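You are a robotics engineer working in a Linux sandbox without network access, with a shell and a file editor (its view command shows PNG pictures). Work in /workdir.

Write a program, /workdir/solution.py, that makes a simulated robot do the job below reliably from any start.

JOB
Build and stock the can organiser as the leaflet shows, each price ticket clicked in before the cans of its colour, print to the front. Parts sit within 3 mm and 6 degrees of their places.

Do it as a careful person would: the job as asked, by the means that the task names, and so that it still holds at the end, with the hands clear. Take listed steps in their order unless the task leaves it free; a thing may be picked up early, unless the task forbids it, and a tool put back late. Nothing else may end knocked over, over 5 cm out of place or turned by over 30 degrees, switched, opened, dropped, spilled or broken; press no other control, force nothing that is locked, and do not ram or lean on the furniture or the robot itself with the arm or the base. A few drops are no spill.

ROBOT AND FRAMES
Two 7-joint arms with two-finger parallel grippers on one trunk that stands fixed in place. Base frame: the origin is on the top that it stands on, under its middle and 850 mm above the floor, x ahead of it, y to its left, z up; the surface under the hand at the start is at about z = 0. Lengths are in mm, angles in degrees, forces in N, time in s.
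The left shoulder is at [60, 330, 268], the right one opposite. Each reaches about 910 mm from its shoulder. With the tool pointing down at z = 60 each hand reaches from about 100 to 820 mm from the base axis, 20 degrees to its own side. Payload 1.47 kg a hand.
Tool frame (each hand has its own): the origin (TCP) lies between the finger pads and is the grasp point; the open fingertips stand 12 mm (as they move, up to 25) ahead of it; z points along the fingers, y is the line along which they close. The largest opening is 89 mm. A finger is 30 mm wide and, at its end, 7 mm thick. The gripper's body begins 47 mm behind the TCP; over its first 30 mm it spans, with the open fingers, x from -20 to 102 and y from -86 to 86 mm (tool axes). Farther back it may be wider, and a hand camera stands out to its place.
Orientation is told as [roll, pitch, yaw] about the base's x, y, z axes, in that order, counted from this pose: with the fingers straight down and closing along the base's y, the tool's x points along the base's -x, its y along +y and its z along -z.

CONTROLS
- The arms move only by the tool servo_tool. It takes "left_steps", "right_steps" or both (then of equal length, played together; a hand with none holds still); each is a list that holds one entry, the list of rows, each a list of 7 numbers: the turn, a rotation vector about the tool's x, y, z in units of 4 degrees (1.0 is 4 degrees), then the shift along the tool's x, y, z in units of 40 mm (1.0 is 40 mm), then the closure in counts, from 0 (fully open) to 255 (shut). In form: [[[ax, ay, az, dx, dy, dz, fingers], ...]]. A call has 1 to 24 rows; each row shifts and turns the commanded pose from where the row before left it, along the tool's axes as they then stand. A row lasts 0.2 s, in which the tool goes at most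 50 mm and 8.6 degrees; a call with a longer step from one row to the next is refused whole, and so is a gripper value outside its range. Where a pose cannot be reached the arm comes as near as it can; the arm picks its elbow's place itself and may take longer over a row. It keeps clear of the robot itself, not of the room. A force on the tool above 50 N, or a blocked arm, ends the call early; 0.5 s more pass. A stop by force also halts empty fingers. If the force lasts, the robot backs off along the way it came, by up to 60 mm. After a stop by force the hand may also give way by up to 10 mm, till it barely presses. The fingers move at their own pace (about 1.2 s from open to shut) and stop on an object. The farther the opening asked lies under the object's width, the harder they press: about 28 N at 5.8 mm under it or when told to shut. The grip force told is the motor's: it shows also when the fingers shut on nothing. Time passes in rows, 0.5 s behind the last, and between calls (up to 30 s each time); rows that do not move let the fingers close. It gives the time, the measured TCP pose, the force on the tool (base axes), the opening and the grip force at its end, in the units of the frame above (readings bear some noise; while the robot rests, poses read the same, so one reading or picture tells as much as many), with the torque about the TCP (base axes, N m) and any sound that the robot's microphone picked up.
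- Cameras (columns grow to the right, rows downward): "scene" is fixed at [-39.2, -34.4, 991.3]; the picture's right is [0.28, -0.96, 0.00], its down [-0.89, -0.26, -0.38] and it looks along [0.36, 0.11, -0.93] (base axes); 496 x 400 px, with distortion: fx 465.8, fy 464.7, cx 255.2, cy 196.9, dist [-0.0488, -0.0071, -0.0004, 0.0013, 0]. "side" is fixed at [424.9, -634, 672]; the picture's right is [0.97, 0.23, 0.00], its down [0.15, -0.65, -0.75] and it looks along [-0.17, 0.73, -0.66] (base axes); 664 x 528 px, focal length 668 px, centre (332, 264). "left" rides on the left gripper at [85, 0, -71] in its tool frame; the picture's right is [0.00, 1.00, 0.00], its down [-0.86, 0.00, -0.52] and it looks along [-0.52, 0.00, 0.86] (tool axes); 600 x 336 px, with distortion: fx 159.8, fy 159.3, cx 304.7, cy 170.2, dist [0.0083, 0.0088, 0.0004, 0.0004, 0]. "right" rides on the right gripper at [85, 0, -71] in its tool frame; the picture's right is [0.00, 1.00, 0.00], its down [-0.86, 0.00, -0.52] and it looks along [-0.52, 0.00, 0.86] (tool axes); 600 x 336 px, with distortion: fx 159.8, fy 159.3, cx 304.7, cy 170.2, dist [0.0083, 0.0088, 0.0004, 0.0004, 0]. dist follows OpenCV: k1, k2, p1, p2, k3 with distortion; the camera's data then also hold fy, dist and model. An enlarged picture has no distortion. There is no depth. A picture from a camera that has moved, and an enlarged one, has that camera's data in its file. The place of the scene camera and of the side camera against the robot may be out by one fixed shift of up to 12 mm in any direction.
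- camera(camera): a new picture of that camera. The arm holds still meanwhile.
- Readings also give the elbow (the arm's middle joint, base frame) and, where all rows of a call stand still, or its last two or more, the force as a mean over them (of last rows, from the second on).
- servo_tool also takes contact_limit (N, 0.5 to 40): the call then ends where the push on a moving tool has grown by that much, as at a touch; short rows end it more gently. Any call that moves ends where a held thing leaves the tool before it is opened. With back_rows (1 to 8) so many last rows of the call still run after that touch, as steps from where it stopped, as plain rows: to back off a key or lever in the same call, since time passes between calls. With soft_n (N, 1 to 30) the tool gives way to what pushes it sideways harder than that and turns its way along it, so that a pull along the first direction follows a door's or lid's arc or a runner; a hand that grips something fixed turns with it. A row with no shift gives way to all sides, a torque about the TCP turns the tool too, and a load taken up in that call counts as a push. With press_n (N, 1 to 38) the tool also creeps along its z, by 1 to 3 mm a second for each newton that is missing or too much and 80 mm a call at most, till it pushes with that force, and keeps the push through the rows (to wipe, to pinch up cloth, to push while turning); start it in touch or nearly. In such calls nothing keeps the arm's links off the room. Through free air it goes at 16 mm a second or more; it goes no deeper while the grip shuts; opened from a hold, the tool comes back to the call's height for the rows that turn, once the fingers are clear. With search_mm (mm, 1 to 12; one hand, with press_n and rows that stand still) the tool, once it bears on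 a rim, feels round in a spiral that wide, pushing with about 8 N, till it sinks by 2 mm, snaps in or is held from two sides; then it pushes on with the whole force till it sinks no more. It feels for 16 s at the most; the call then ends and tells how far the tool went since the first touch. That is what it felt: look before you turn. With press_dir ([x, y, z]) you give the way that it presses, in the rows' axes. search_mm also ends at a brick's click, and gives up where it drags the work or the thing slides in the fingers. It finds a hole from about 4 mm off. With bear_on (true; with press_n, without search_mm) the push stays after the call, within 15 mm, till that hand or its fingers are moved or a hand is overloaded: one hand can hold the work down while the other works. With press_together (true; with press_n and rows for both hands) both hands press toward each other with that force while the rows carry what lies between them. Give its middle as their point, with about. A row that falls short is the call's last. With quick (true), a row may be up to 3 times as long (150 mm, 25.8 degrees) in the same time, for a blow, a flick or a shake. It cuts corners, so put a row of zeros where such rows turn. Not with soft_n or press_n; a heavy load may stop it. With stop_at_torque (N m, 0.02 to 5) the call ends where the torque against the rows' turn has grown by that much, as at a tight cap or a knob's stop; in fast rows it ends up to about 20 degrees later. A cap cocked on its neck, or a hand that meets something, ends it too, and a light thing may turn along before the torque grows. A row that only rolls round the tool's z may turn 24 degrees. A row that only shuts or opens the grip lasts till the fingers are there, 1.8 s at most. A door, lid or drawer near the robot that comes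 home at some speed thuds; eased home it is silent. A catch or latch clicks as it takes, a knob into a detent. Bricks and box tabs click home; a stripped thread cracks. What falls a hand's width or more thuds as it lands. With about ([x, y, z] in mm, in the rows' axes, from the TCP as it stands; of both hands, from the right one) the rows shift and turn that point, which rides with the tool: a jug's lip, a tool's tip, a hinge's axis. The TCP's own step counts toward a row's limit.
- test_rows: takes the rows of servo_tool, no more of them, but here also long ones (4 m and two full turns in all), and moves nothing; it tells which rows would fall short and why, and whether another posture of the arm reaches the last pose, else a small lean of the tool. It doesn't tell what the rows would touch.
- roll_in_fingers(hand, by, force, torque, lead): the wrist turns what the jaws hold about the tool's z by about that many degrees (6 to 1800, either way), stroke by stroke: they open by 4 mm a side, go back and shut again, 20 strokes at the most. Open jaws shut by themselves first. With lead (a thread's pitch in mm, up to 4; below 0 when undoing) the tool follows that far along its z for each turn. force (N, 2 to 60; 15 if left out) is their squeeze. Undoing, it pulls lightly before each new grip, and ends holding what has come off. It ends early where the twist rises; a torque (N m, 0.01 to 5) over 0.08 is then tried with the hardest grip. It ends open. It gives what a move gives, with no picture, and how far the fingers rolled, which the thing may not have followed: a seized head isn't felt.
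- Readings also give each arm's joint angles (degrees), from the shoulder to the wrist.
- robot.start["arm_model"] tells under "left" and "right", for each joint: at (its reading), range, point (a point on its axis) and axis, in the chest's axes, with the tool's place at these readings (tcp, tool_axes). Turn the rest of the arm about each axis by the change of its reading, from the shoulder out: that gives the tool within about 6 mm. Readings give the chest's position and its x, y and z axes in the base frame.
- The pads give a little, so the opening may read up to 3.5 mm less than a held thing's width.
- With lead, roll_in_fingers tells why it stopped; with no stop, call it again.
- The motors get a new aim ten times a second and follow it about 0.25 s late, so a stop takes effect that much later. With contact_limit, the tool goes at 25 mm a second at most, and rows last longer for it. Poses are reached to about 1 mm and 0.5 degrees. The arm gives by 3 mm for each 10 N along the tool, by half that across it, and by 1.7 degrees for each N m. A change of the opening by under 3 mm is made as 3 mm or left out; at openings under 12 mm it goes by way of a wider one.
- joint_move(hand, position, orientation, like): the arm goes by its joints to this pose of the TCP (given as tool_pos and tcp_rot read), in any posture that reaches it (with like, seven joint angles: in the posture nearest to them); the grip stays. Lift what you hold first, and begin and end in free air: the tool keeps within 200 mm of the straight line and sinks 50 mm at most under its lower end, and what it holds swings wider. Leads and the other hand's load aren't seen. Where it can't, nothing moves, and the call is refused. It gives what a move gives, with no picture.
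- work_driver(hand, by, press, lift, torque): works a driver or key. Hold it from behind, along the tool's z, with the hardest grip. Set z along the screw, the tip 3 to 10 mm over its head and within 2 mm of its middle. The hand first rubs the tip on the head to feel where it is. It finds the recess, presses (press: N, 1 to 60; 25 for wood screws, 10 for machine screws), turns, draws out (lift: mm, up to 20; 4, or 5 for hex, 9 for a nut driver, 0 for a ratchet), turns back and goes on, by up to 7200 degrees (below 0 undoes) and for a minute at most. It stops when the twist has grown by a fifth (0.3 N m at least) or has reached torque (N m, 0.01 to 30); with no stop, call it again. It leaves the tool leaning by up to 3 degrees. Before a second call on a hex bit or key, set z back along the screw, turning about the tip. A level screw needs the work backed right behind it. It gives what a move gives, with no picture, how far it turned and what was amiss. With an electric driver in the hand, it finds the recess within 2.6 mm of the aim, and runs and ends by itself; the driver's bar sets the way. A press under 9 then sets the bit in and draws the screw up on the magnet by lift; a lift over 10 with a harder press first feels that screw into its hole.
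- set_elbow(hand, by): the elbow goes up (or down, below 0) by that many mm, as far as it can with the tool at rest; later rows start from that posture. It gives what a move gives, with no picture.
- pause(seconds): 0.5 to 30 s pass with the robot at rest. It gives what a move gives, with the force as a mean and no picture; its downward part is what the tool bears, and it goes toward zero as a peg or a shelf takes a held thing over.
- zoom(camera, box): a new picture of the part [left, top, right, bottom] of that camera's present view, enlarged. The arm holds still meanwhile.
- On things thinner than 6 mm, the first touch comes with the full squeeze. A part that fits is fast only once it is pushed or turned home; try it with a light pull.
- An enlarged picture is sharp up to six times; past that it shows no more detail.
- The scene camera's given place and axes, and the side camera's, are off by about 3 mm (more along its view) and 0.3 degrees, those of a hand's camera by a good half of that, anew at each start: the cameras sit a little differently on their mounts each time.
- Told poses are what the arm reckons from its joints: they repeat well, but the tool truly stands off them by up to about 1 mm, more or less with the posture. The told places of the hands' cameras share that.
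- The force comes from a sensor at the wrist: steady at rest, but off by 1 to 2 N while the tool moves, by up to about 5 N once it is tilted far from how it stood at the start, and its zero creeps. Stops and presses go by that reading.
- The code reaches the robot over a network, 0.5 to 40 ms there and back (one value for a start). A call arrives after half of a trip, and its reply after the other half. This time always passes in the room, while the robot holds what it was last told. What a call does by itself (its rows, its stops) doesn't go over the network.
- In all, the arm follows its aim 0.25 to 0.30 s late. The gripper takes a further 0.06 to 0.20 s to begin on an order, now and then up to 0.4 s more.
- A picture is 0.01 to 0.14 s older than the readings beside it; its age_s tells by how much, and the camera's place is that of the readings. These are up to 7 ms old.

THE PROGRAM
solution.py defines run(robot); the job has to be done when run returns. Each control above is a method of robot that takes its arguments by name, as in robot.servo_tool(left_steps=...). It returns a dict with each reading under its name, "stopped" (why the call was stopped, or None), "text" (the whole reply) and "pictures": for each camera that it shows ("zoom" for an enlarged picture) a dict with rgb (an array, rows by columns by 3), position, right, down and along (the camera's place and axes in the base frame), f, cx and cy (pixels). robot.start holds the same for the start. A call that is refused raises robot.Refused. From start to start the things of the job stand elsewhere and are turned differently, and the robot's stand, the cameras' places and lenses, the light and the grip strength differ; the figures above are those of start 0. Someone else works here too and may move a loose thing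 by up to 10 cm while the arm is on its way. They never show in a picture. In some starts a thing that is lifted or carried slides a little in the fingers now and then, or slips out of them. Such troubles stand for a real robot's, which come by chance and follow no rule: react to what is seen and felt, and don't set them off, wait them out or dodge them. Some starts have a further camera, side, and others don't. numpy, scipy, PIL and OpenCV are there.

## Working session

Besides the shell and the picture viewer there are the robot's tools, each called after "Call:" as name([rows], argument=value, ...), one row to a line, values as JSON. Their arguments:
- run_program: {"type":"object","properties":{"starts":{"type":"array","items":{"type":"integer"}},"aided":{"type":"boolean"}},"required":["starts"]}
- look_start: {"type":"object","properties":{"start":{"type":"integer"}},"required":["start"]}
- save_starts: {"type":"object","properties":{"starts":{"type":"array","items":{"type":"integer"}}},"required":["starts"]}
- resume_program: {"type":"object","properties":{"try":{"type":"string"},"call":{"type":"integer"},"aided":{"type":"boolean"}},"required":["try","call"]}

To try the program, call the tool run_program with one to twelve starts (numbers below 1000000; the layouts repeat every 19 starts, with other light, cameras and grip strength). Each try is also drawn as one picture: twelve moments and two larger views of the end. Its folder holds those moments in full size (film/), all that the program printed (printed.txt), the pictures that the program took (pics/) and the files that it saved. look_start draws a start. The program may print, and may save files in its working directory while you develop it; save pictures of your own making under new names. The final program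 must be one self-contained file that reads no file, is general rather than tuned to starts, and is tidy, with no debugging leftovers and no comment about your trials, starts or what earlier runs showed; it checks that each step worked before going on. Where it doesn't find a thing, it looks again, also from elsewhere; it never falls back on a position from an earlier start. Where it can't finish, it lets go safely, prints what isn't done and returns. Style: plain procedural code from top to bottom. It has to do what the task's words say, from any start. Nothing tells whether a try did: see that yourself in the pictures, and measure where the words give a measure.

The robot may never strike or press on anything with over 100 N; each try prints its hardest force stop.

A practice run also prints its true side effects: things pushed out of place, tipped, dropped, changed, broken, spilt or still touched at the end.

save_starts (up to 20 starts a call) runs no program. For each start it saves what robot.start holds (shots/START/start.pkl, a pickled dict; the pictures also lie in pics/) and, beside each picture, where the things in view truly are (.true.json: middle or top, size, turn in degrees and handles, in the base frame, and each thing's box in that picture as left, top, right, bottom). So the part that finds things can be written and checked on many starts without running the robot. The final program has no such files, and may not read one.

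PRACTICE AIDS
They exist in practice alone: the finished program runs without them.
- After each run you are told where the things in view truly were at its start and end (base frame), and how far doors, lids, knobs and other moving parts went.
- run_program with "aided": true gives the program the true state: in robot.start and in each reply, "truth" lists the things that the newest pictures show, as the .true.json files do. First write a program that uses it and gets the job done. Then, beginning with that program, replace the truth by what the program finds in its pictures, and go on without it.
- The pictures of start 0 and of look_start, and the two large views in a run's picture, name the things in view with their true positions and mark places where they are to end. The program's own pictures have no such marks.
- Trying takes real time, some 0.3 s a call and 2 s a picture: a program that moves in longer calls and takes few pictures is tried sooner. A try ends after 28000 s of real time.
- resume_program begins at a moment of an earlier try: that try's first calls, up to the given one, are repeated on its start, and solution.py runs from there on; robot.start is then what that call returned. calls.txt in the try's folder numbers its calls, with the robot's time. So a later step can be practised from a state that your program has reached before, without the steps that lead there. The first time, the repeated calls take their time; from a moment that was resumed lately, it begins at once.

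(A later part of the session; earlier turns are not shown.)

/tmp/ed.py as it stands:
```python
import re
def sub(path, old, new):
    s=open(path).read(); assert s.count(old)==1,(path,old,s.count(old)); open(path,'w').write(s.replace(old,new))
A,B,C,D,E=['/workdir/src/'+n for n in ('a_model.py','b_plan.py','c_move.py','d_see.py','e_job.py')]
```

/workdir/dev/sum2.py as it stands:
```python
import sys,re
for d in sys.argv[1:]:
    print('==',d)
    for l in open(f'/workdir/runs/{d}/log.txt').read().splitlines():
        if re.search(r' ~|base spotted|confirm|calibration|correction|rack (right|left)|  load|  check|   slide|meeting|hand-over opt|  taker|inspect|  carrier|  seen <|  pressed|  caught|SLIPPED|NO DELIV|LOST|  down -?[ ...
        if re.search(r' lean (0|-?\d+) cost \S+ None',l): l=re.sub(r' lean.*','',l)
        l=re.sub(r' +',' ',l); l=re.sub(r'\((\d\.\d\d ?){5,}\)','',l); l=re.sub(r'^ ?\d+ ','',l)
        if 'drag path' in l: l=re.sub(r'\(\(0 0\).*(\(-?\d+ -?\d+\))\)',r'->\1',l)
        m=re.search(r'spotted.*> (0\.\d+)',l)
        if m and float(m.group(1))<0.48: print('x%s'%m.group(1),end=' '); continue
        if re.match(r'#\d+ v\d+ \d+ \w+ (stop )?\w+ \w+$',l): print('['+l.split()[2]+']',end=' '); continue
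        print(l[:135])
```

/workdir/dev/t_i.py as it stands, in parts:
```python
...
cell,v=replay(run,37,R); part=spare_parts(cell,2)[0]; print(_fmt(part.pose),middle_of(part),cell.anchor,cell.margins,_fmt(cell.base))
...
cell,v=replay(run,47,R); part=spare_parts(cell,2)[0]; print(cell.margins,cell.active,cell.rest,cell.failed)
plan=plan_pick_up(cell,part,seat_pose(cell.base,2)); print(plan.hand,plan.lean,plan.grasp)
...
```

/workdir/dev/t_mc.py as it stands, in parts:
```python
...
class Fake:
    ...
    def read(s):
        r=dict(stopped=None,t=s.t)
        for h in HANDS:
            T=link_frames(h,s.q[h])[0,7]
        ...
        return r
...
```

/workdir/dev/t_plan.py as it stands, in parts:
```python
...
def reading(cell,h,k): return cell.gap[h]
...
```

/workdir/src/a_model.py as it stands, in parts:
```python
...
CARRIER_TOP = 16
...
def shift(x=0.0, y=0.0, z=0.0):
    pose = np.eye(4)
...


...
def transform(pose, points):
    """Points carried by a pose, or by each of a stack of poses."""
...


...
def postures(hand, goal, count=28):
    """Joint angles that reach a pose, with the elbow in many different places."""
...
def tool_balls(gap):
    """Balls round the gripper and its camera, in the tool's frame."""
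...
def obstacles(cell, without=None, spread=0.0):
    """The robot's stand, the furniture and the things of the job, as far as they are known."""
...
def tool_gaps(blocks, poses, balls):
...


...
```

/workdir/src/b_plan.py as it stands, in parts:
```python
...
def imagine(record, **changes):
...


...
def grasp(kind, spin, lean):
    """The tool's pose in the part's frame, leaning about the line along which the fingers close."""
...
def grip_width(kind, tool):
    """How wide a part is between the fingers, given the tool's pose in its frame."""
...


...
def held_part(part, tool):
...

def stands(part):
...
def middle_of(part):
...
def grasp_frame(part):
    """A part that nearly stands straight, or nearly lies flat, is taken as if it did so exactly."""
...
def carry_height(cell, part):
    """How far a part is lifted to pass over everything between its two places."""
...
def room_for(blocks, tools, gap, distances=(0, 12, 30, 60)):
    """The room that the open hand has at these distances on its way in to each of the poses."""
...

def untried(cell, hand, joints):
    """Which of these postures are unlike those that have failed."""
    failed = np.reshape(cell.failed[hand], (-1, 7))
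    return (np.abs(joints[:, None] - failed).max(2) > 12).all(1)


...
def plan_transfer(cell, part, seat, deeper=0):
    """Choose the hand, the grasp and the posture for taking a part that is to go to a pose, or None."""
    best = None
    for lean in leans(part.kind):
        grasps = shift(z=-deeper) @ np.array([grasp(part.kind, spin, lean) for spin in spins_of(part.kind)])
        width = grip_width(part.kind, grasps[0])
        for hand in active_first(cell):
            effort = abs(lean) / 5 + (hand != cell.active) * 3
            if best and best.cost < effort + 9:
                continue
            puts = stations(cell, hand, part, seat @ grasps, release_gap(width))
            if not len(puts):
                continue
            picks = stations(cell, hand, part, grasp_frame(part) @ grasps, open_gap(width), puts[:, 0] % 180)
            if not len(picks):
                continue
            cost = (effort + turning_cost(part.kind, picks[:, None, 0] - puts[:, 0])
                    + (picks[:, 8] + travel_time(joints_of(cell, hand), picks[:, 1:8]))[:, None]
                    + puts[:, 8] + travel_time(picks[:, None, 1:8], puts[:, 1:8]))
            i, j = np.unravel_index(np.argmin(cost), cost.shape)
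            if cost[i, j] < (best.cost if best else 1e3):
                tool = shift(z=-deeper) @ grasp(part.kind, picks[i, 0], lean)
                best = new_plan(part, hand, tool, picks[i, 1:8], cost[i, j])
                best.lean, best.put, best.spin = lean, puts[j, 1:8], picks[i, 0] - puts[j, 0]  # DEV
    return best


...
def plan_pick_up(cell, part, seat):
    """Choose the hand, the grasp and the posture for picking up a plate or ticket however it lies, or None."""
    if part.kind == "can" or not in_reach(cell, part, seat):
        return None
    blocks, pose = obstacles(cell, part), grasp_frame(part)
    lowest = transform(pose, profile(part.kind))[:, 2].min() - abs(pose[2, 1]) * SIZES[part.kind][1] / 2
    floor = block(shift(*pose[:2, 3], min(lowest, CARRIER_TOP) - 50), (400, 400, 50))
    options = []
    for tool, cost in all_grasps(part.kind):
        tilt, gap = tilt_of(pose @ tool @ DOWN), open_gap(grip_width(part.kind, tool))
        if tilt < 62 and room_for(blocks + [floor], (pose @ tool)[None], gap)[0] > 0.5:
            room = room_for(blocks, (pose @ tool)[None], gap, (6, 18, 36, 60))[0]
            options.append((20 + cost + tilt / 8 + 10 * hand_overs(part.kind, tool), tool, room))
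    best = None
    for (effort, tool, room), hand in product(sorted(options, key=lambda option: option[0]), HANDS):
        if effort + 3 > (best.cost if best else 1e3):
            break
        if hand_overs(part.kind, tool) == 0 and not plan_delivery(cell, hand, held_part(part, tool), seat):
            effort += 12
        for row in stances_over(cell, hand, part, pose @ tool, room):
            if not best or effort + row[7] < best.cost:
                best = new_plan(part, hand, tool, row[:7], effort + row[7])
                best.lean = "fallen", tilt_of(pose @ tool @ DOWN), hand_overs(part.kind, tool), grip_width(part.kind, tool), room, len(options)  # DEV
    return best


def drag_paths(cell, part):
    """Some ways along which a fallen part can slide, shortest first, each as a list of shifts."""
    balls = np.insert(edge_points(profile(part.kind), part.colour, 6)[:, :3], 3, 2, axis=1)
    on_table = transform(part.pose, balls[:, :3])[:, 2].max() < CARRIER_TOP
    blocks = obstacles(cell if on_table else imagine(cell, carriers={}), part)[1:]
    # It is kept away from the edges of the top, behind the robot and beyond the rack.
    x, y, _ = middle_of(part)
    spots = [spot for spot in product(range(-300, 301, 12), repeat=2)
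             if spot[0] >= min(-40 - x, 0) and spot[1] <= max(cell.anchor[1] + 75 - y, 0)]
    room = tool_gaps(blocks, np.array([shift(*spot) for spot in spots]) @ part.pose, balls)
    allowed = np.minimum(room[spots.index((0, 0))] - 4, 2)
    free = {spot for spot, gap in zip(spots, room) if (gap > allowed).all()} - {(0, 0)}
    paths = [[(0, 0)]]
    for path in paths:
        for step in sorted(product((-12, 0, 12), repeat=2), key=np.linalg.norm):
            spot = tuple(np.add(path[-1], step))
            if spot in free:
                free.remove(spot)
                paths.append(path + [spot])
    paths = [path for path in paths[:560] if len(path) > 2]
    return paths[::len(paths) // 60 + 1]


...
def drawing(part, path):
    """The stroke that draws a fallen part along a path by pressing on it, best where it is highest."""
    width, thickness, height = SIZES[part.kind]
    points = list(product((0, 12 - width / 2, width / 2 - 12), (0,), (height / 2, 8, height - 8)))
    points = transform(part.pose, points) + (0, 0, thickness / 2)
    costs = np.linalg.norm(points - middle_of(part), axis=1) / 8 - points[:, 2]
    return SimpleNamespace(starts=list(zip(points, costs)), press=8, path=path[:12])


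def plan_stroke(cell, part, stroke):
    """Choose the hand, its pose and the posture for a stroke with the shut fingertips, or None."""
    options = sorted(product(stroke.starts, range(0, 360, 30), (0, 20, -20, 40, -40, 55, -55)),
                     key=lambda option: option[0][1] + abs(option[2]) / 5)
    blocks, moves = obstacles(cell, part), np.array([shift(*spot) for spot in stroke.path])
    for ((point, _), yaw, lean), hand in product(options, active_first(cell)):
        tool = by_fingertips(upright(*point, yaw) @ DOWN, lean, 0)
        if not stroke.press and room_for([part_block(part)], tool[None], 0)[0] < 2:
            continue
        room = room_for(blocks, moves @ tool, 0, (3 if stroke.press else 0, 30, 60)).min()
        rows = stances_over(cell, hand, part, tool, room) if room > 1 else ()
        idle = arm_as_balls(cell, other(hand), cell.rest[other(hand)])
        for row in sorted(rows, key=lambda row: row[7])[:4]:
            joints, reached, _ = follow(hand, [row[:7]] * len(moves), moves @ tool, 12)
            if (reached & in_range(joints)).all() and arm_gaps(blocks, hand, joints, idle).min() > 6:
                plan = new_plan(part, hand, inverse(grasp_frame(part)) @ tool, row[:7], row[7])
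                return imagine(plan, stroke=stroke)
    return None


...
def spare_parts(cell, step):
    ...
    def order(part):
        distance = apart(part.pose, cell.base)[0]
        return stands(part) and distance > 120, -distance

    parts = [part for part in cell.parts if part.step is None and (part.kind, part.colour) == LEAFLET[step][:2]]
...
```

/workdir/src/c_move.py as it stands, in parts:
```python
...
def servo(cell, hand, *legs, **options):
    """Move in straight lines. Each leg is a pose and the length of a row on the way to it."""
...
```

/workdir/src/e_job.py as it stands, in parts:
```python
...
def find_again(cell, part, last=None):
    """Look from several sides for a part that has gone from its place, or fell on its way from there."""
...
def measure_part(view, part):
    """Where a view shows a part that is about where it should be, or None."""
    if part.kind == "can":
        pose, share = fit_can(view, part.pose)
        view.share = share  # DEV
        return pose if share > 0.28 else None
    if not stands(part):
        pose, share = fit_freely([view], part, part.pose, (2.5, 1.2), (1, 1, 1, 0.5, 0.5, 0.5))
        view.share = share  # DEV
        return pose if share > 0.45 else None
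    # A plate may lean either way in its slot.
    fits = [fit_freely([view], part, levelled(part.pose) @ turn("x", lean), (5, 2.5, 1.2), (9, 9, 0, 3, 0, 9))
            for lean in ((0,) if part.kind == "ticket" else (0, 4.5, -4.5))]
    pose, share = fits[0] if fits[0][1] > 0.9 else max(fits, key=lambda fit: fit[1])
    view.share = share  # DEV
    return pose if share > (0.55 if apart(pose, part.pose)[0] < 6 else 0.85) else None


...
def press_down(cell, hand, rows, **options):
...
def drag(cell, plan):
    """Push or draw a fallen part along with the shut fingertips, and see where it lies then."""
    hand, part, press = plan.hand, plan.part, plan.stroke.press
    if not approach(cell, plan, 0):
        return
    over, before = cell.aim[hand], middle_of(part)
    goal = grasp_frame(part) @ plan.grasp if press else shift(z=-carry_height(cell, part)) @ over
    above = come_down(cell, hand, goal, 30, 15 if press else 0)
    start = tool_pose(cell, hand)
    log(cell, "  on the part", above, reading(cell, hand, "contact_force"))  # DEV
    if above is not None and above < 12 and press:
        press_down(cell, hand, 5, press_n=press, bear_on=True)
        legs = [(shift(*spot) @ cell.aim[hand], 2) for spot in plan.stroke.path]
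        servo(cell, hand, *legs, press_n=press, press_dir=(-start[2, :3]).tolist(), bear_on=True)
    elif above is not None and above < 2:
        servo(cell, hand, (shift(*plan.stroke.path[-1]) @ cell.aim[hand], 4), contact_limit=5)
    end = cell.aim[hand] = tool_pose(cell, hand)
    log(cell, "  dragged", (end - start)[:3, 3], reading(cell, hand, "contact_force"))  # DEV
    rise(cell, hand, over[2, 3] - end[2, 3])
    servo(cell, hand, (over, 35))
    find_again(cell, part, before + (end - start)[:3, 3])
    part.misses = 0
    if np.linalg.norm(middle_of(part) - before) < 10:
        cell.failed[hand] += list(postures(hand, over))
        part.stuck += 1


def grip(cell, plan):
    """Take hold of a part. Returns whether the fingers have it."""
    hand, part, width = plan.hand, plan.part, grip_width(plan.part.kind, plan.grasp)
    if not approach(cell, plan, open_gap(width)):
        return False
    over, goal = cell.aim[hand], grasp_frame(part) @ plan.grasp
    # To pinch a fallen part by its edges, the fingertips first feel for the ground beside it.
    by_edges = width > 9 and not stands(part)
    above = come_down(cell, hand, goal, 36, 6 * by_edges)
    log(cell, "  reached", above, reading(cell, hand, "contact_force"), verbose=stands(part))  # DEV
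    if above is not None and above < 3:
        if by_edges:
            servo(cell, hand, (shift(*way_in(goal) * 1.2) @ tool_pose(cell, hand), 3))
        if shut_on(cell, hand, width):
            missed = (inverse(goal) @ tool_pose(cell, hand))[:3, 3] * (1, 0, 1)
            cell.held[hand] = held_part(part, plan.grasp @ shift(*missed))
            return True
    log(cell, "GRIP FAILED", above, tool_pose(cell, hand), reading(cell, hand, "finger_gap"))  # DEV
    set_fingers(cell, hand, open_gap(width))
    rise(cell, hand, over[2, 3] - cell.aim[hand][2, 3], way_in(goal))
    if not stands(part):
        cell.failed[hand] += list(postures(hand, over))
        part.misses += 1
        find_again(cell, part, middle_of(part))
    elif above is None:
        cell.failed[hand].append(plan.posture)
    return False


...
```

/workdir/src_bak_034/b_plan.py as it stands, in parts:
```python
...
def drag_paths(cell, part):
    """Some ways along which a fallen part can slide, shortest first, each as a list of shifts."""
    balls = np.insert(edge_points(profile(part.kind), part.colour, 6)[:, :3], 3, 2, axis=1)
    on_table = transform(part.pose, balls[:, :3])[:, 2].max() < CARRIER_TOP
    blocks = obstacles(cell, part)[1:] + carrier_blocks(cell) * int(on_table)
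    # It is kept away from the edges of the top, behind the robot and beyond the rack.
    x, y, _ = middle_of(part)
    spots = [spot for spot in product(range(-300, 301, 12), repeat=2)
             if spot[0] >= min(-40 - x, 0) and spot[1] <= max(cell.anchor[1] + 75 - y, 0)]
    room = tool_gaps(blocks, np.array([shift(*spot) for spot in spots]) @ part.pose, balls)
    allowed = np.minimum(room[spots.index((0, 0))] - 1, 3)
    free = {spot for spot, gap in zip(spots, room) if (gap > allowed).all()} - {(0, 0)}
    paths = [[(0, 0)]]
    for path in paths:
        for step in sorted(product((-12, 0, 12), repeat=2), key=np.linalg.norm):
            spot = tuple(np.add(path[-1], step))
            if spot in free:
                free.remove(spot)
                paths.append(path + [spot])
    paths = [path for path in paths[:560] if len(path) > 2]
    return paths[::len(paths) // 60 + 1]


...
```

```bash
cd /workdir; sed -i "s/l=re.sub(r'\\\\((\\\\d\\\\.\\\\d\\\\d ?){5,}\\\\)','',l)/l=re.sub(r'\\\\((-?\\\\d\\\\.\\\\d+ ?){5,}\\\\)','',l)/" dev/sum2.py; grep -c "FORCED" runs/035_*/log.txt | tr '\n' ' '; echo; python3 dev/sum2.py 035_start12 | grep -v 'drag path' | cut -c1-140 | head -60; python3 dev/sum2.py 035_start0 | grep -v 'drag path' | cut -c1-140 | tail -12;  grep -h "in hand" runs/035_*/log.txt | sed 's/ ([-0-9. ]*)$//' | cut -c1-150
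```

```text
runs/035_start0/log.txt:5 runs/035_start1/log.txt:3 runs/035_start12/log.txt:4 runs/035_start14/log.txt:5 runs/035_start15/log.txt:5 runs/035_start18/log.txt:5 runs/035_start4/log.txt:5 runs/035_start7/log.txt:5 
== 035_start12
[0] #68 v20 HEARD thud
#70 v20 FORCED DROP slot 10.8 <244.5 536.4 124.9|-89.7> 0.00
[0] #74 v21 seen None 0.21 False False 
#88 v25 spotted tall stop red <239.3 500.6 43.0|84.5> 0.83 tilt 90.8 true d(-0.40 0.70 -0.50) yaw 22 tilt 90 
[0] #94 v26 GRIP FAILED -0.56 <243.5 466.3 86.2|-89.8> 7.9
[0] #101 v27 GRIP FAILED 32.6 <240.2 460.6 119.3|-90.3> 22.1
[0] #107 v28 GRIP FAILED 26.3 <241.3 463.4 113.3|-90.2> 22.1
[0] #114 v29 GRIP FAILED -0.11 <241.1 463.5 86.9|-90.1> 7.6
[0] #122 v30 GRIP FAILED -0.21 <240.2 462.6 86.7|-90.1> 7.6
[0] #130 v31 GRIP FAILED -0.01 <240.7 463.3 87.0|-90.1> 7.9
[0] #138 v32 GRIP FAILED -0.21 <240.4 463.0 86.7|-90.1> 7.6
[0] #146 v33 GRIP FAILED -0.52 <240.1 462.9 87.4|-90.5> 7.9
[1] #154 v34 GRIP FAILED -0.21 <240.1 463.5 87.0|-90.5> 7.6
[1] #162 v35 GRIP FAILED -0.05 <240.8 463.8 87.2|-91.0> 7.6
[1] #170 v36 GRIP FAILED 0.55 <240.3 463.5 87.8|-91.0> 7.9
[1] #178 v37 GRIP FAILED -0.01 <241.0 462.9 87.3|-91.2> 7.9
[1] #186 v38 GRIP FAILED 0.19 <240.1 463.2 87.7|-91.0> 7.9
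[1] #194 v39 GRIP FAILED 0.59 <240.2 463.3 88.0|-91.0> 7.6
[1] #202 v40 GRIP FAILED 0.19 <240.1 463.6 87.5|-91.0> 7.9
[1] #210 v41 GRIP FAILED -0.21 <240.3 463.8 87.2|-91.0> 7.6
[1] #218 v42 GRIP FAILED 0.29 <240.4 463.4 87.2|-91.0> 7.9
[1] #226 v43 GRIP FAILED -0.31 <240.7 463.6 87.4|-91.4> 7.6
[2] #234 v44 GRIP FAILED -0.07 <239.6 466.6 87.2|-91.1> 7.9
[2] #242 v45 GRIP FAILED -0.30 <239.7 473.8 87.2|-90.5> 7.9
[2] #250 v46 GRIP FAILED -0.20 <240.1 469.6 87.4|-89.3> 7.6
[2] #258 v47 GRIP FAILED -0.43 <240.1 470.3 87.2|-89.3> 7.6
[2] #266 v48 GRIP FAILED -0.23 <239.8 470.4 87.5|-89.4> 7.6
[2] #274 v49 GRIP FAILED -0.73 <239.5 470.5 87.0|-89.3> 7.9
[2] #282 v50 GRIP FAILED -0.45 <240.1 471.1 87.5|-88.4> 7.6
[2] #290 v51 GRIP FAILED 0.05 <239.6 471.0 87.9|-89.3> 7.9
[2] #298 v52 GRIP FAILED -0.55 <239.7 470.0 87.3|-89.4> 7.6
[2] #306 v53 GRIP FAILED -0.35 <239.4 470.6 87.4|-89.4> 7.9
[3] #327 v57 4 low stop green left lean (fallen 15.0 0 52 2.5 12) cost 39.1 None
#341 v58 FORCED DROP slot 8.3 <198.4 464.2 123.8|-90.1> 0.10
#341 v58 4 low stop green left lean (fallen 15.0 0 52 2.5 12) cost 39.1 None
#345 v59 seen None 0.00 False False true d(40.0 5.8 11.0) yaw -87 tilt 90
#360 v64 spotted low stop green <222.4 422.6 33.4|0.7> 0.70 tilt 89.9 true d(-0.60 -0.60 -0.40) yaw 0 tilt 90 
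#360 v64 4 low stop green left lean drawing cost 9.3 None
#365 v65 seen None 0.00 False False true d(-0.60 -0.60 -0.40) yaw 0 tilt 90
#367 v65 on the part -3.5 (0.50 -0.50 0.80)
#371 v65 dragged (-13.9 -85.4 -18.7) (-1.0 12.0 13.6)
#386 v69 spotted low stop green <223.4 430.2 40.9|-12.1> 0.78 tilt 104.2 true d(-0.10 0.30 -1.2) yaw 0 tilt 104 
#386 v69 TROUBLE 4 no hand can bring a green low stop to its place
#388 v70 TROUBLE 5 no hand can bring a green low stop to its place
#390 v71 TROUBLE 6 no hand can bring a white divider to its place
[7] #404 v73 FORCED DROP slot 1.3 <349.6 548.1 125.2|-0.1> 0.10
[7] [8] #437 v78 FORCED DROP slot 16.9 <349.8 492.0 125.6|-0.1> 0.00
[8] [9] #482 v86 end 1130.3
#495 v90 HANDED OVER True
[9] #522 v94 HEARD thud
#523 v94 FORCED DROP transit 0.61 <318.9 179.0 126.6|0.0> 0.00
#535 v98 spotted divider white <317.7 189.4 7.8|179.7> 0.74 tilt 46.2 true d(0.40 -0.20 -0.40) yaw 0 tilt 45 
#535 v98 9 divider white left lean pushing cost 21.8 None
#541 v99 on the part 1.3 (-0.10 -2.3 1.6)
#542 v99 dragged (-14.9 60.6 -0.30) (0.00 -2.4 1.0)
#543 v99 STOP servo_tool stopped in row 2 (left hand): the arm was blocked (forearm on something outside); the commanded pose is now th
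#544 v99 STOP servo_tool stopped in row 3 (left hand): the arm was blocked (forearm on something outside); the commanded pose is now th
#559 v103 spotted divider white <301.1 250.3 3.2|-0.0> 0.74 tilt 90.9 true d(-0.10 0.20 -0.80) yaw 0 tilt 90 
#559 v103 TROUBLE 9 no hand can bring a white divider to its place
#564 v104 end 991.5
 138 #113 v31   in hand (2.1 0.66) 0.94 was true d(0.60 0.40 -0.20) yaw 0 tilt 110 now true d(-0.70 0.70 1.2) yaw 0 tilt 110 110.5 110.1
 395 #286 v56   in hand (1.9 0.40) 0.95 was true d(0.60 -0.00 -1.1) yaw 0 tilt 90 now true d(0.30 0.30 0.70) yaw 0 tilt 90 89.8 90.0
 425 #303 v57   in hand (2.3 2.4) 0.75 was true d(-0.50 -0.40 0.10) yaw 0 tilt 64 now true d(0.50 1.0 -0.40) yaw 0 tilt 64 63.4 65.5
 669 #483 v90   in hand (1.3 0.63) 0.84 was true d(0.50 0.30 -1.1) yaw 0 tilt 90 now true d(-0.30 0.80 -0.20) yaw 0 tilt 90 90.0 90.3
 407 #281 v62   in hand (1.5 0.24) 0.95 was true d(0.60 -0.60 -0.30) yaw 0 tilt 90 now true d(1.5 -0.60 0.80) yaw 0 tilt 90 90.1 90.0
 683 #477 v95   in hand (0.60 0.48) 0.91 was true d(0.90 0.00 0.60) yaw 0 tilt 90 now true d(1.3 0.30 0.70) yaw 0 tilt 90 89.9 90.0
 298 #212 v51   in hand (0.93 2.4) 0.91 was true d(-0.50 -0.60 0.00) yaw 0 tilt 91 now true d(-0.40 -0.60 1.1) yaw 0 tilt 91 89.8 90.1
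 326 #227 v52   in hand (2.6 0.94) 1.0 was true d(-0.30 1.8 -0.20) yaw 0 tilt 44 now true d(-0.80 0.10 -1.3) yaw 0 tilt 44 44.3 44.8
 512 #341 v66   in hand (0.71 0.78) 0.89 was true d(-0.70 0.30 0.70) yaw 0 tilt 90 now true d(-0.10 0.50 1.1) yaw 0 tilt 90 89.9 90.7
 177 #139 v34   in hand (8.0 7.1) 0.83 was true d(0.80 -0.40 0.20) yaw 0 tilt 48 now true d(-1.8 -0.30 -2.8) yaw 0 tilt 48 47.7 54.8
 303 #224 v46   in hand (1.5 0.29) 0.97 was true d(0.60 -0.50 -0.10) yaw 0 tilt 90 now true d(1.0 -0.20 1.4) yaw 0 tilt 90 90.0 90.3
 904 #627 v143   in hand (2.2 1.5) 1.0 was true d(1.0 -1.2 -0.70) yaw 0 tilt 90 now true d(0.40 -0.80 1.1) yaw 0 tilt 90 90.2 88.8
1318 #890 v207   in hand (0.75 2.0) 0.80 was true d(-0.40 -0.30 0.00) yaw 0 tilt 89 now true d(-0.30 -0.70 0.60) yaw 0 tilt 89 89.5 89.5
1345 #907 v208   in hand (2.7 2.2) 0.84 was true d(0.10 -3.2 -1.8) yaw 6 tilt 78 now true d(-0.30 0.10 -1.7) yaw 4 tilt 78 77.8 77.8
1479 #1004 v224   in hand (0.29 1.4) 0.62 was true d(-0.30 -1.0 -0.60) yaw 0 tilt 90 now true d(-0.00 -1.2 -0.60) yaw 0 tilt 90 90.1 89.8
1607 #1101 v240   in hand (0.82 0.39) 0.86 was true d(-0.50 -0.20 -0.80) yaw 0 tilt 90 now true d(-0.10 -0.10 -0.00) yaw 0 tilt 90 90.0 90.1
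 125 #106 v29   in hand (2.4 0.44) 0.94 was true d(1.3 -0.90 0.50) yaw 1 tilt 90 now true d(0.30 1.1 1.3) yaw 0 tilt 90 90.2 90.4
 250 #193 v43   in hand (2.0 1.2) 0.91 was true d(1.5 -0.70 -1.0) yaw 0 tilt 104 now true d(1.5 -0.30 0.40) yaw 0 tilt 104 104.9 104.1
 356 #263 v53   in hand (1.0 0.58) 0.95 was true d(0.50 -0.20 0.60) yaw 0 tilt 90 now true d(0.10 -0.60 1.6) yaw 0 tilt 90 90.0 90.6
 596 #433 v81   in hand (1.1 0.26) 0.85 was true d(1.0 1.3 0.60) yaw 0 tilt 90 now true d(-0.00 1.4 0.40) yaw 0 tilt 90 90.0 90.2
 715 #513 v93   in hand (0.22 0.88) 0.76 was true d(0.30 0.40 -0.50) yaw 0 tilt 90 now true d(0.20 0.20 -0.20) yaw 0 tilt 90 90.0 90.4
 146 #121 v32   in hand (1.1 0.34) 0.92 was true d(-0.80 1.0 0.30) yaw 0 tilt 90 now true d(-1.3 1.3 1.3) yaw 0 tilt 90 90.0 90.1
 401 #307 v65   in hand (1.3 0.29) 0.97 was true d(-0.40 2.2 1.5) yaw 0 tilt 90 now true d(-1.7 2.1 1.7) yaw 0 tilt 90 90.0 90.2
 666 #471 v93   in hand (1.4 0.44) 0.83 was true d(-1.5 -0.00 -0.60) yaw 0 tilt 90 now true d(-0.40 -0.40 -0.00) yaw 0 tilt 90 90.0 90.3
 249 #176 v45   in hand (1.1 0.39) 1.0 was true d(0.20 -0.70 0.60) yaw 0 tilt 135 now true d(0.30 0.10 1.0) yaw 0 tilt 135 134.8 134.4
1131 #737 v138   in hand (0.66 0.33) 0.68 was true d(0.80 -1.2 -0.20) yaw 0 tilt 90 now true d(0.50 -1.5 0.50) yaw 0 tilt 90 89.9 90.1
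```

```bash
cd /workdir && ls runs/035_start0/film | head -20; cat dev/v_l.py; python3 dev/v_l.py 3 035_start0:95 035_start0:98 035_start0:99 035_start0:100 035_start0:102 035_start0:103; python3 dev/sum2.py 035_start7 | grep -v 'drag path' | cut -c1-125 | sed -n 1,75p
```

```text
00_0s.png
01_35s.png
02_71s.png
03_95s.png
04_136s.png
05_189s.png
06_268s.png
07_374s.png
08_514s.png
09_609s.png
10_714s.png
11_816s.png
exec(open('/workdir/dev/rp.py').read())
from PIL import Image
ims=[]
for a in sys.argv[2:]:
    run,k=a.split(':'); ims.append(draw(V(files(run)[int(k)]),[],1,.7))
n=int(sys.argv[1]); ims=[cv2.resize(i,(440,246)) for i in ims]; ims+=[ims[0]*0]*(-len(ims)%n)
Image.fromarray(np.vstack([np.hstack(ims[j:j+n]) for j in range(0,len(ims),n)])).save('v/a.png')
== 035_start7
[0] #75 v24 FORCED DROP transit 0.53 <362.1 303.7 142.8|-87.6> 0.51
#87 v28 spotted tall stop red <389.1 337.3 70.2|-177.6> 0.88 tilt 135.2 true d(-0.20 -1.2 -0.10) yaw 0 tilt 135 
#87 v28 0 tall stop red left lean (fallen 44.8 1 4 6.3 7) cost 44.6 None
#93 v29 reached -0.18 (0.40 0.50 0.10)
#94 v29 GRIP FAILED -0.18 <390.4 321.9 86.2|-177.7> 10.9
#108 v33 spotted tall stop red <389.0 337.5 70.1|-177.7> 0.93 tilt 135.1 true d(0.80 -1.4 -0.10) yaw 0 tilt 135 
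#108 v33 0 tall stop red right lean (fallen 44.9 1 4 6.2 7) cost 44.7 None
#120 v34 reached 0.98 (1.8 -0.90 0.20)
#121 v34 GRIP FAILED 0.98 <389.9 321.3 86.8|-177.9> 9.5
#142 v38 spotted tall stop red <389.7 337.3 70.3|-177.7> 0.89 tilt 135.3 true d(0.10 -1.2 0.80) yaw 0 tilt 135 
#142 v38 0 tall stop red left lean drawing cost 10.9 None
#148 v39 on the part 3.8 (0.60 0.50 1.3)
#150 v39 dragged (-0.70 24.0 -16.8) (-0.20 0.30 1.7)
#164 v43 spotted tall stop red <389.7 337.4 70.4|-177.7> 0.88 tilt 135.0 true d(0.10 -1.4 -0.50) yaw 0 tilt 135 
#164 v43 0 tall stop red left lean (fallen 10.0 1 52 7.2 7) cost 60.6 None
#170 v44 reached -7.0 (-0.30 0.20 0.20)
#176 v45 in hand (1.1 0.39) 1.0 was true d(0.20 -0.70 0.60) yaw 0 tilt 135 now true d(0.30 0.10 1.0) yaw 0 tilt 135 134.8 134
#188 v45 HANDED OVER True
[1] [2] #236 v53 HEARD thud
#237 v53 FORCED DROP transit 0.92 <366.8 182.3 127.4|-87.5> 0.20
#255 v57 spotted tall stop red <367.5 183.3 27.6|92.6> 0.91 tilt 0.67 true d(-0.10 -0.40 0.90) yaw 0 tilt 1 
[2] [3] #293 v62 FORCED DROP slot 6.6 <207.9 428.5 125.0|-87.5> 0.22
[3] #297 v63 seen None 0.00 False False 
#318 v67 spotted low stop green <213.2 499.0 40.2|89.1> 0.83 tilt 177.9 
#366 v75 5 low stop green left lean drawing cost 6.1 None
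#378 v76 on the part 13.2 (-0.10 0.50 0.10)
#378 v76 dragged (0.00 0.00 0.00) (-0.10 0.50 0.10)
#395 v81 spotted low stop green <213.1 499.8 40.8|89.2> 0.78 tilt 179.4 
#395 v81 5 low stop green right lean drawing cost 4.9 None
#410 v82 on the part 14.7 (2.0 0.60 1.9)
#410 v82 dragged (0.00 0.00 0.00) (2.0 0.60 1.9)
#437 v87 spotted low stop green <213.2 501.1 40.9|89.1> 0.79 tilt 179.9 true d(-0.20 -0.10 -0.90) yaw 0 tilt 180 
#437 v87 5 low stop green left lean drawing cost 13.1 None
#441 v88 seen None 0.00 False False true d(-0.20 -0.10 -0.90) yaw 0 tilt 180
#443 v88 on the part 14.5 (-0.20 0.40 1.0)
#443 v88 dragged (0.00 0.00 0.00) (-0.20 0.40 1.0)
#461 v93 spotted low stop green <213.2 501.1 40.3|89.1> 0.77 tilt 179.8 true d(-0.20 -0.20 -0.30) yaw 0 tilt 180 
#461 v93 5 low stop green left lean drawing cost 11.5 None
#466 v94 seen None 0.00 False False true d(-0.20 -0.20 -0.30) yaw 0 tilt 180
#468 v94 on the part -15.4 (-0.20 0.70 -0.10)
#471 v94 dragged (-23.8 -35.2 -7.4) (-0.30 0.50 -0.10)
#484 v97 spotted low stop green <170.2 502.9 1.1|-91.2> 0.86 tilt 87.8 true d(0.90 -1.6 0.40) yaw 0 tilt 90 
#484 v97 5 low stop green right lean drawing cost 11.3 None
#498 v98 on the part -0.75 (2.0 -0.50 2.5)
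#502 v98 dragged (-47.2 -52.7 -0.10) (1.9 11.8 6.0)
#529 v101 REFUSED left (-43.6 -101.4 2.5 155.8 -41.0 112.8 -3.7) it found no way there; nothing moved
#529 v101 REFUSED left (-40.8 -101.5 0.93 155.8 -42.5 112.8 -1.3) it found no way there; nothing moved
#529 v101 REFUSED left (-38.0 -101.6 -0.64 155.8 -44.1 113.0 1.00) it found no way there; nothing moved
#529 v101 spotted low stop green <133.2 472.9 0.0|-92.2> 0.92 tilt 89.3 true d(0.80 -1.4 1.8) yaw 0 tilt 90 
#529 v101 5 low stop green right lean drawing cost 9.0 None
#544 v102 on the part 1.2 (1.9 -0.80 2.7)
#546 v102 dragged (0.10 -33.9 0.00) (2.3 1.2 7.6)
#574 v106 spotted low stop green <139.2 458.3 1.8|69.6> 0.72 tilt 90.1 true d(0.80 -1.1 0.30) yaw 0 tilt 90 
#574 v106 5 low stop green left lean (fallen 35.0 2 52 8.6 5) cost 75.7 None
#582 v107 reached 5.3 (-0.30 0.60 -0.30)
#582 v107 GRIP FAILED 5.3 <157.8 451.4 32.1|159.5> 63.3
#600 v111 spotted low stop green <140.1 458.0 0.2|70.2> 0.83 tilt 91.3 true d(-0.20 -1.0 2.1) yaw 0 tilt 90 
#600 v111 5 low stop green left lean (fallen 35.0 2 52 3.3 5) cost 81.9 None
#607 v112 reached 36.0 (-0.30 0.60 -0.50)
#607 v112 GRIP FAILED 36.0 <161.1 451.7 61.7|-20.2> 63.3
#625 v116 spotted low stop green <140.2 458.0 0.0|70.1> 0.92 tilt 90.6 true d(-0.40 -0.80 2.1) yaw 0 tilt 90 
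#625 v116 5 low stop green left lean drawing cost 3.3 None
#631 v117 on the part 1.6 (0.00 0.60 0.30)
#633 v117 dragged (-21.4 0.60 -0.10) (2.4 0.60 6.9)
#639 v118 REFUSED left (-41.1 -90.8 -16.2 146.4 6.8 112.7 10.6) it found no way there; nothing moved
#639 v118 REFUSED left (-35.9 -91.7 -18.8 146.2 4.1 113.6 15.0) it found no way there; nothing moved
#639 v118 REFUSED left (-34.7 -91.9 -19.4 146.1 3.5 113.9 16.1) it found no way there; nothing moved
#655 v120 spotted low stop green <117.7 459.0 1.2|-110.4> 0.96 tilt 89.8 true d(1.2 -0.80 0.70) yaw 0 tilt 90 
[6] #660 v121 seen None 0.27 False False true d(-18.8 -17.1 0.50) yaw 8 tilt 0
#673 v125 spotted divider white <338.2 431.5 14.9|11.0> 0.98 tilt 0.30 true d(0.80 -1.4 1.6) yaw 0 tilt 0 
[6] [7] #704 v130 HEARD thud
#706 v130 FORCED DROP slot 7.9 <349.2 375.4 125.5|11.2> 0.10
[7] #710 v131 seen None 0.27 False False true d(-16.9 22.5 -20.5) yaw -1 tilt 90
#725 v136 spotted divider white <335.5 376.8 18.8|-170.7> 0.95 tilt 91.4 true d(0.10 -1.0 -0.30) yaw 0 tilt 90 
```

View /workdir/v/a.png

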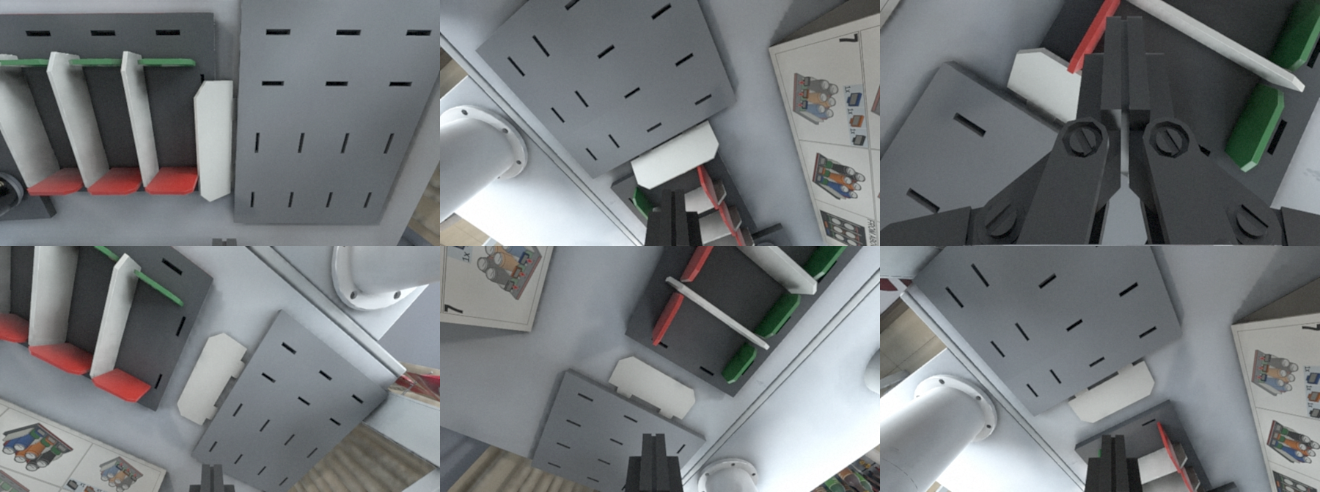

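```bash
cd /workdir && cat > /tmp/e3.py <<'EOF'
exec(open('/tmp/ed.py').read())
sub(B,'''    on_table = transform(part.pose, balls[:, :3])[:, 2].max() < CARRIER_TOP
    blocks = obstacles(cell if on_table else imagine(cell, carriers={}), part)[1:]
''','''    blocks = obstacles(cell, part)[1:]
''')
sub(B,'''def untried(cell, hand, joints):
''','''def grips_alone(cell, part, tool):
    """Whether the fingers would meet nothing else as they shut on a part by this grasp."""
    shut = tool_balls(grip_width(part.kind, tool))
    return tool_gaps(obstacles(cell, part), (grasp_frame(part) @ tool)[None], shut).min() > -2


def untried(cell, hand, joints):
''')
sub(B,'''            if best and best.cost < effort + 9:
''','''            if best and best.cost < effort + 9 or not all(grips_alone(cell, part, tool) for tool in grasps[:2]):
''')
sub(B,'''        if tilt < 62 and room_for(blocks + [floor], (pose @ tool)[None], gap)[0] > 0.5:
''','''        fits = tilt < 62 and room_for(blocks + [floor], (pose @ tool)[None], gap)[0] > 0.5
        if fits and grips_alone(cell, part, tool):
''')
sub(B,'''    blocks, moves = obstacles(cell, part), np.array([shift(*spot) for spot in stroke.path])
''','''    way_up = [shift(*stroke.path[-1], share * carry_height(cell, part)) for share in (0.5, 1)]
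    blocks, moves = obstacles(cell, part), np.array([shift(*spot) for spot in stroke.path] + way_up)
''')
sub(B,'press=8, path=path[:12])','press=8, path=path[:8])')
sub(B,'''        return stands(part) and distance > 120, -distance
''','''        return stands(part) and part.misses > 1, stands(part) and distance > 120, -distance
''')
sub(E,'''    if above is not None and above < 12 and press:
        press_down(cell, hand, 5, press_n=press, bear_on=True)
        legs = [(shift(*spot) @ cell.aim[hand], 2) for spot in plan.stroke.path]
        servo(cell, hand, *legs, press_n=press, press_dir=(-start[2, :3]).tolist(), bear_on=True)
''','''    if above is not None and above < 20 and press:
        press_down(cell, hand, 5, press_n=press, bear_on=True)
        for pose in [shift(*spot) @ cell.aim[hand] for spot in plan.stroke.path[1:]]:
            if np.linalg.norm(reading(cell, hand, "contact_force")[:2]) < press:
                servo(cell, hand, (pose, 2), press_n=press, press_dir=(-start[2, :3]).tolist(), bear_on=True)
''')
sub(E,'''    if not stands(part):
        cell.failed[hand] += list(postures(hand, over))
        part.misses += 1
        find_again(cell, part, middle_of(part))
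    elif above is None:
''','''    part.misses += 1
    if not stands(part) or part.misses > 2 and part.step is None:
        cell.failed[hand] += list(postures(hand, over))
        find_again(cell, part, middle_of(part))
    elif above is None:
''')
sub(E,'''            cell.held[hand] = held_part(part, plan.grasp @ shift(*missed))
''','''            cell.held[hand], part.misses = held_part(part, plan.grasp @ shift(*missed)), 0
''')
EOF
python3 /tmp/e3.py; export OMP_NUM_THREADS=1 OPENBLAS_NUM_THREADS=1
(python3 dev/t_f.py 035_start0:99:9 035_start12:26:0 035_start7:29:0 035_start7:76:5 | grep -v "path.*None$" | cut -c1-200 > /tmp/o1 & python3 dev/t_f.py 034_start17:104:9 034_start6:66:9 035_start7:98:5 034_start13:36:2 | grep -v "path.*None$" | cut -c1-200 > /tmp/o2; wait); cat /tmp/o1 /tmp/o2;  python3 dev/sum2.py 035_start15 | grep -v 'drag path' | cut -c1-115 | grep -v "on the part" | sed -n 1,100p
```

```text
035_start0:99:9 anchor (308.8 306.1 0.00) base <286.6 57.7 18.0|0.2> part <317.7 189.4 7.8|179.7> (317.6 169.6 26.8) 46.2
  -> None 1.1 s
035_start12:26:0 anchor (300.1 464.5 0.00) base <321.7 222.5 18.0|93.4> part <239.3 500.6 43.0|84.5> (235.9 463.3 42.4) 90.8
  -> ('left', '(fallen 0.83 2 4 10.2 18)', '46.0', (15, 22), '<235.9 463.0 64.4|84.7>') 0.5 s
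035_start7:29:0 anchor (317.3 360.6 -0.00) base <317.3 102.7 18.0|2.9> part <389.1 337.3 70.2|-177.6> (388.0 363.7 43.5) 135.2
  -> ('left', '(fallen 44.8 1 4 6.3 7)', '44.6', (15, 22), '<389.7 322.6 85.1|-177.6>') 0.1 s
035_start7:76:5 anchor (317.3 360.6 -0.00) base <315.2 103.0 18.0|2.8> part <213.2 499.0 40.2|89.1> (213.1 499.7 20.2) 177.9
  drag path pushing ((0 0) (-12 0) (-24 0) (-36 -12) (-48 -24) (-60 -36)) (left 40.0)
  -> ('left', 'pushing', '16.6', (3, 18), '<245.6 509.3 46.2|150.0>') 3.8 s
034_start17:104:9 anchor (304.2 507.6 0.00) base <286.6 255.8 18.0|-0.1> part <337.0 611.8 19.1|-173.9> (334.0 637.8 10.8) 107.5
  drag path pushing ((0 0) (-12 0) (-24 0) (-36 0) (-48 0) (-60 0) (-72 0) (-84 0) (-96 0) (-108 0) (-120 0) (-132 0) (-144 -12) (-156 -12) (-168 -12) (-180 -12) (-192 -12) (-204 -12) (-216 -12) (-228
  -> ('left', 'pushing', '10.6', (15, 22), '<428.2 639.0 30.0|-120.0>') 2.5 s
034_start6:66:9 anchor (363.6 515.7 0.00) base <329.8 260.2 18.0|-4.1> part <424.3 623.3 19.2|176.8> (425.8 649.4 10.6) 108.2
  drag path pushing ((0 0) (12 0) (24 0) (36 0) (48 0) (60 0) (72 0) (84 0) (96 0) (108 0) (120 0) (132 0) (144 -12) (156 -24) (168 -36)) (left 20.0)
  -> ('left', 'pushing', '13.5', (3, 18), '<333.8 650.6 30.0|-120.0>') 5.4 s
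035_start7:98:5 anchor (317.3 360.6 -0.00) base <315.2 103.0 18.0|2.8> part <170.2 502.9 1.1|-91.2> (190.1 502.5 1.8) 87.8
  drag path drawing ((0 0) (-12 0) (-24 0) (-36 -12) (-36 -24) (-36 -36) (-36 -48) (-36 -60) (-36 -72)) (left 40.0)
  -> ('left', 'drawing', '4.5', (15, 22), '<186.3 483.9 32.5|150.0>') 10.2 s
034_start13:36:2 anchor (307.1 504.8 0.00) base <253.5 232.8 18.0|97.8> part <160.4 380.1 11.0|83.1> (197.6 375.6 10.9) 90.2
  drag path drawing ((0 0) (12 0) (24 -12)) (left 20.0)
  -> ('left', 'drawing', '12.4', (15, 22), '<197.9 388.6 46.4|-180.0>') 5.3 s
== 035_start15
[0] [1] #86 v21 FORCED DROP slot 50.2 <293.0 510.5 125.6|-88.1> 0.22
[1] #90 v22 seen None 0.22 False False true d(-29.7 -2.2 -5.5) yaw 0 tilt 48
#106 v27 spotted tall stop red <286.9 510.1 21.7|-87.4> 0.90 tilt 48.3 true d(0.40 0.10 -0.40) yaw 0 tilt 48 
#106 v27 1 tall stop red left lean (fallen 50.0 0 4 5.0 30) cost 34.6 None
#112 v28 reached -0.83 (-0.20 0.20 0.10)
#113 v28 GRIP FAILED -0.83 <234.3 510.6 70.3|81.3> 14.0
#127 v32 spotted tall stop red <288.5 511.3 21.2|-88.7> 0.92 tilt 47.7 true d(0.50 0.00 -0.00) yaw 0 tilt 48 
#127 v32 1 tall stop red left lean (fallen 2.8 0 52 6.4 28) cost 36.2 None
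#133 v33 reached -6.0 (-0.20 0.10 0.20)
#139 v34 in hand (8.0 7.1) 0.83 was true d(0.80 -0.40 0.20) yaw 0 tilt 48 now true d(-1.8 -0.30 -2.8) yaw 0 tilt 48
#150 v34 HEARD thud, thud
#151 v34 HANDED OVER True
#164 v34 HANDED OVER True
[2] #193 v38 FORCED DROP slot 51.4 <296.3 439.7 125.1|-88.6> 0.14
[2] #197 v39 seen None 0.00 False False true d(-0.50 2.9 -30.5) yaw 0 tilt 90
#212 v44 spotted tall stop red <328.4 443.0 18.5|-88.7> 0.86 tilt 90.8 true d(0.00 -0.20 -0.10) yaw 0 tilt 90 
#212 v44 2 tall stop red left lean (fallen 0.00 1 52 2.8 7) cost 48.8 None
#218 v45 reached -1.4 (-0.70 0.20 1.2)
#224 v46 in hand (1.5 0.29) 0.97 was true d(0.60 -0.50 -0.10) yaw 0 tilt 90 now true d(1.0 -0.20 1.4) yaw 0 tilt 90
#236 v46 HANDED OVER True
[3] [4] #281 v54 seen None 0.00 False False 
x0.22 x0.20 x0.13 x0.17 x0.17 x0.17 x0.00 x0.33 #389 v87 spotted low stop green <248.3 435.0 54.0|153.4> 0.52 tilt 
#389 v87 4 low stop green right lean (fallen 61.9 0 4 5.5 35) cost 45.6 None
#401 v88 seen None 0.00 False False true d(5.7 17.7 -24.0) yaw -62 tilt 0
#403 v88 reached 0.99 (0.80 0.30 -0.20)
#404 v88 GRIP FAILED 0.99 <236.9 391.5 66.8|103.4> 0.00
x0.28 x0.21 x0.19 x0.34 x0.19 x0.15 x0.46 x0.46 x0.23 #533 v125 spotted low stop green <250.6 436.0 56.3|172.3> 0.6
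#533 v125 4 low stop green right lean (fallen 59.5 0 4 5.8 32) cost 35.7 None
#547 v126 seen None 0.00 False False true d(0.60 17.0 -26.0) yaw -81 tilt 0
#549 v126 reached -0.25 (0.60 0.40 -0.40)
#550 v126 GRIP FAILED -0.25 <248.2 401.8 63.3|118.5> 8.2
x0.24 #583 v134 spotted low stop green <256.1 438.1 15.5|92.4> 0.88 tilt 0.77 true d(0.10 -0.10 0.50) yaw 0 tilt 0 
[4] #595 v135 FORCED DROP slot 40.1 <256.1 437.9 125.4|-86.8> 0.10
[4] #599 v136 seen None 0.00 False False true d(25.9 0.70 -13.0) yaw -13 tilt 90
#614 v141 spotted low stop green <267.5 442.2 17.8|80.2> 0.95 tilt 89.4 true d(-0.30 -0.60 0.10) yaw 0 tilt 90 
#614 v141 4 low stop green left lean (fallen 15.0 1 52 11.0 17) cost 53.5 None
#621 v142 reached 0.22 (-2.8 1.3 8.8)
#627 v143 in hand (2.2 1.5) 1.0 was true d(1.0 -1.2 -0.70) yaw 0 tilt 90 now true d(0.40 -0.80 1.1) yaw 0 tilt 90 9
#639 v143 HANDED OVER True
[5] #664 v147 seen None 0.00 False False 
x0.28 x0.22 x0.33 x0.14 x0.08 x0.11 x0.15 x0.20 x0.00 x0.16 x0.11 #811 v190 spotted low stop green <369.7 132.8 12.
#811 v190 5 low stop green left lean pushing cost 7.7 None
#818 v191 dragged (-47.2 -0.20 0.50) (-1.0 0.80 1.1)
#832 v195 spotted low stop green <350.7 134.2 12.5|83.7> 0.85 tilt 86.1 true d(-0.80 -0.40 -0.50) yaw 0 tilt 88 
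#832 v195 5 low stop green left lean pushing cost 3.0 None
#838 v196 dragged (-49.2 0.40 0.30) (-0.90 0.40 1.5)
#852 v200 spotted low stop green <329.7 135.2 13.8|83.1> 0.86 tilt 89.3 true d(-0.80 0.10 0.00) yaw 0 tilt 88 
#852 v200 5 low stop green left lean pushing cost 12.0 None
#858 v201 dragged (-59.7 -0.30 1.3) (1.1 1.0 3.1)
#872 v205 spotted low stop green <294.5 138.5 13.7|-94.8> 0.84 tilt 89.3 true d(-0.50 -0.60 0.20) yaw 0 tilt 89 
#872 v205 5 low stop green right lean (fallen 8.5 2 50 2.7 4) cost 59.6 None
#884 v206 reached -6.6 (0.10 0.00 -0.60)
#890 v207 in hand (0.75 2.0) 0.80 was true d(-0.40 -0.30 0.00) yaw 0 tilt 89 now true d(-0.30 -0.70 0.60) yaw 0 til
#902 v207 HANDED OVER True
#907 v208 in hand (2.7 2.2) 0.84 was true d(0.10 -3.2 -1.8) yaw 6 tilt 78 now true d(-0.30 0.10 -1.7) yaw 4 tilt 78
#918 v208 HANDED OVER True
[6] [7] #973 v216 FORCED DROP slot 16.5 <401.5 544.9 124.9|3.2> 0.10
[7] #977 v217 seen None 0.22 False False true d(-3.5 32.6 -20.5) yaw 0 tilt 90
#992 v222 spotted divider white <400.0 555.2 19.5|-176.3> 0.98 tilt 91.4 true d(-0.60 0.40 -1.0) yaw 0 tilt 90 
#992 v222 7 divider white left lean (fallen 0.00 2 55 11.6 10) cost 51.1 None
#998 v223 reached -2.0 (0.00 0.70 0.10)
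#1004 v224 in hand (0.29 1.4) 0.62 was true d(-0.30 -1.0 -0.60) yaw 0 tilt 90 now true d(-0.00 -1.2 -0.60) yaw 0 ti
#1018 v224 HANDED OVER True
[8] #1052 v228 FORCED DROP slot 35.6 <403.9 490.0 125.4|3.2> 0.20
[8] #1056 v229 seen None 0.35 False False true d(0.80 -20.7 -20.5) yaw 0 tilt 90
#1071 v234 spotted divider white <403.8 492.0 19.0|3.7> 0.77 tilt 91.0 true d(-0.30 -0.50 -0.60) yaw 0 tilt 90 
[8] #1089 v238 9 divider white left lean (fallen 0.00 2 55 11.3 6) cost 51.1 None
#1095 v239 reached -0.15 (-0.20 0.90 1.3)
#1101 v240 in hand (0.82 0.39) 0.86 was true d(-0.50 -0.20 -0.80) yaw 0 tilt 90 now true d(-0.10 -0.10 -0.00) yaw 0
#1113 v240 HANDED OVER True
#1126 v240 HANDED OVER True
#1137 v242 down 9.6 0 (0.20 0.40 0.50) ()
#1149 v243 end 1834.8
```

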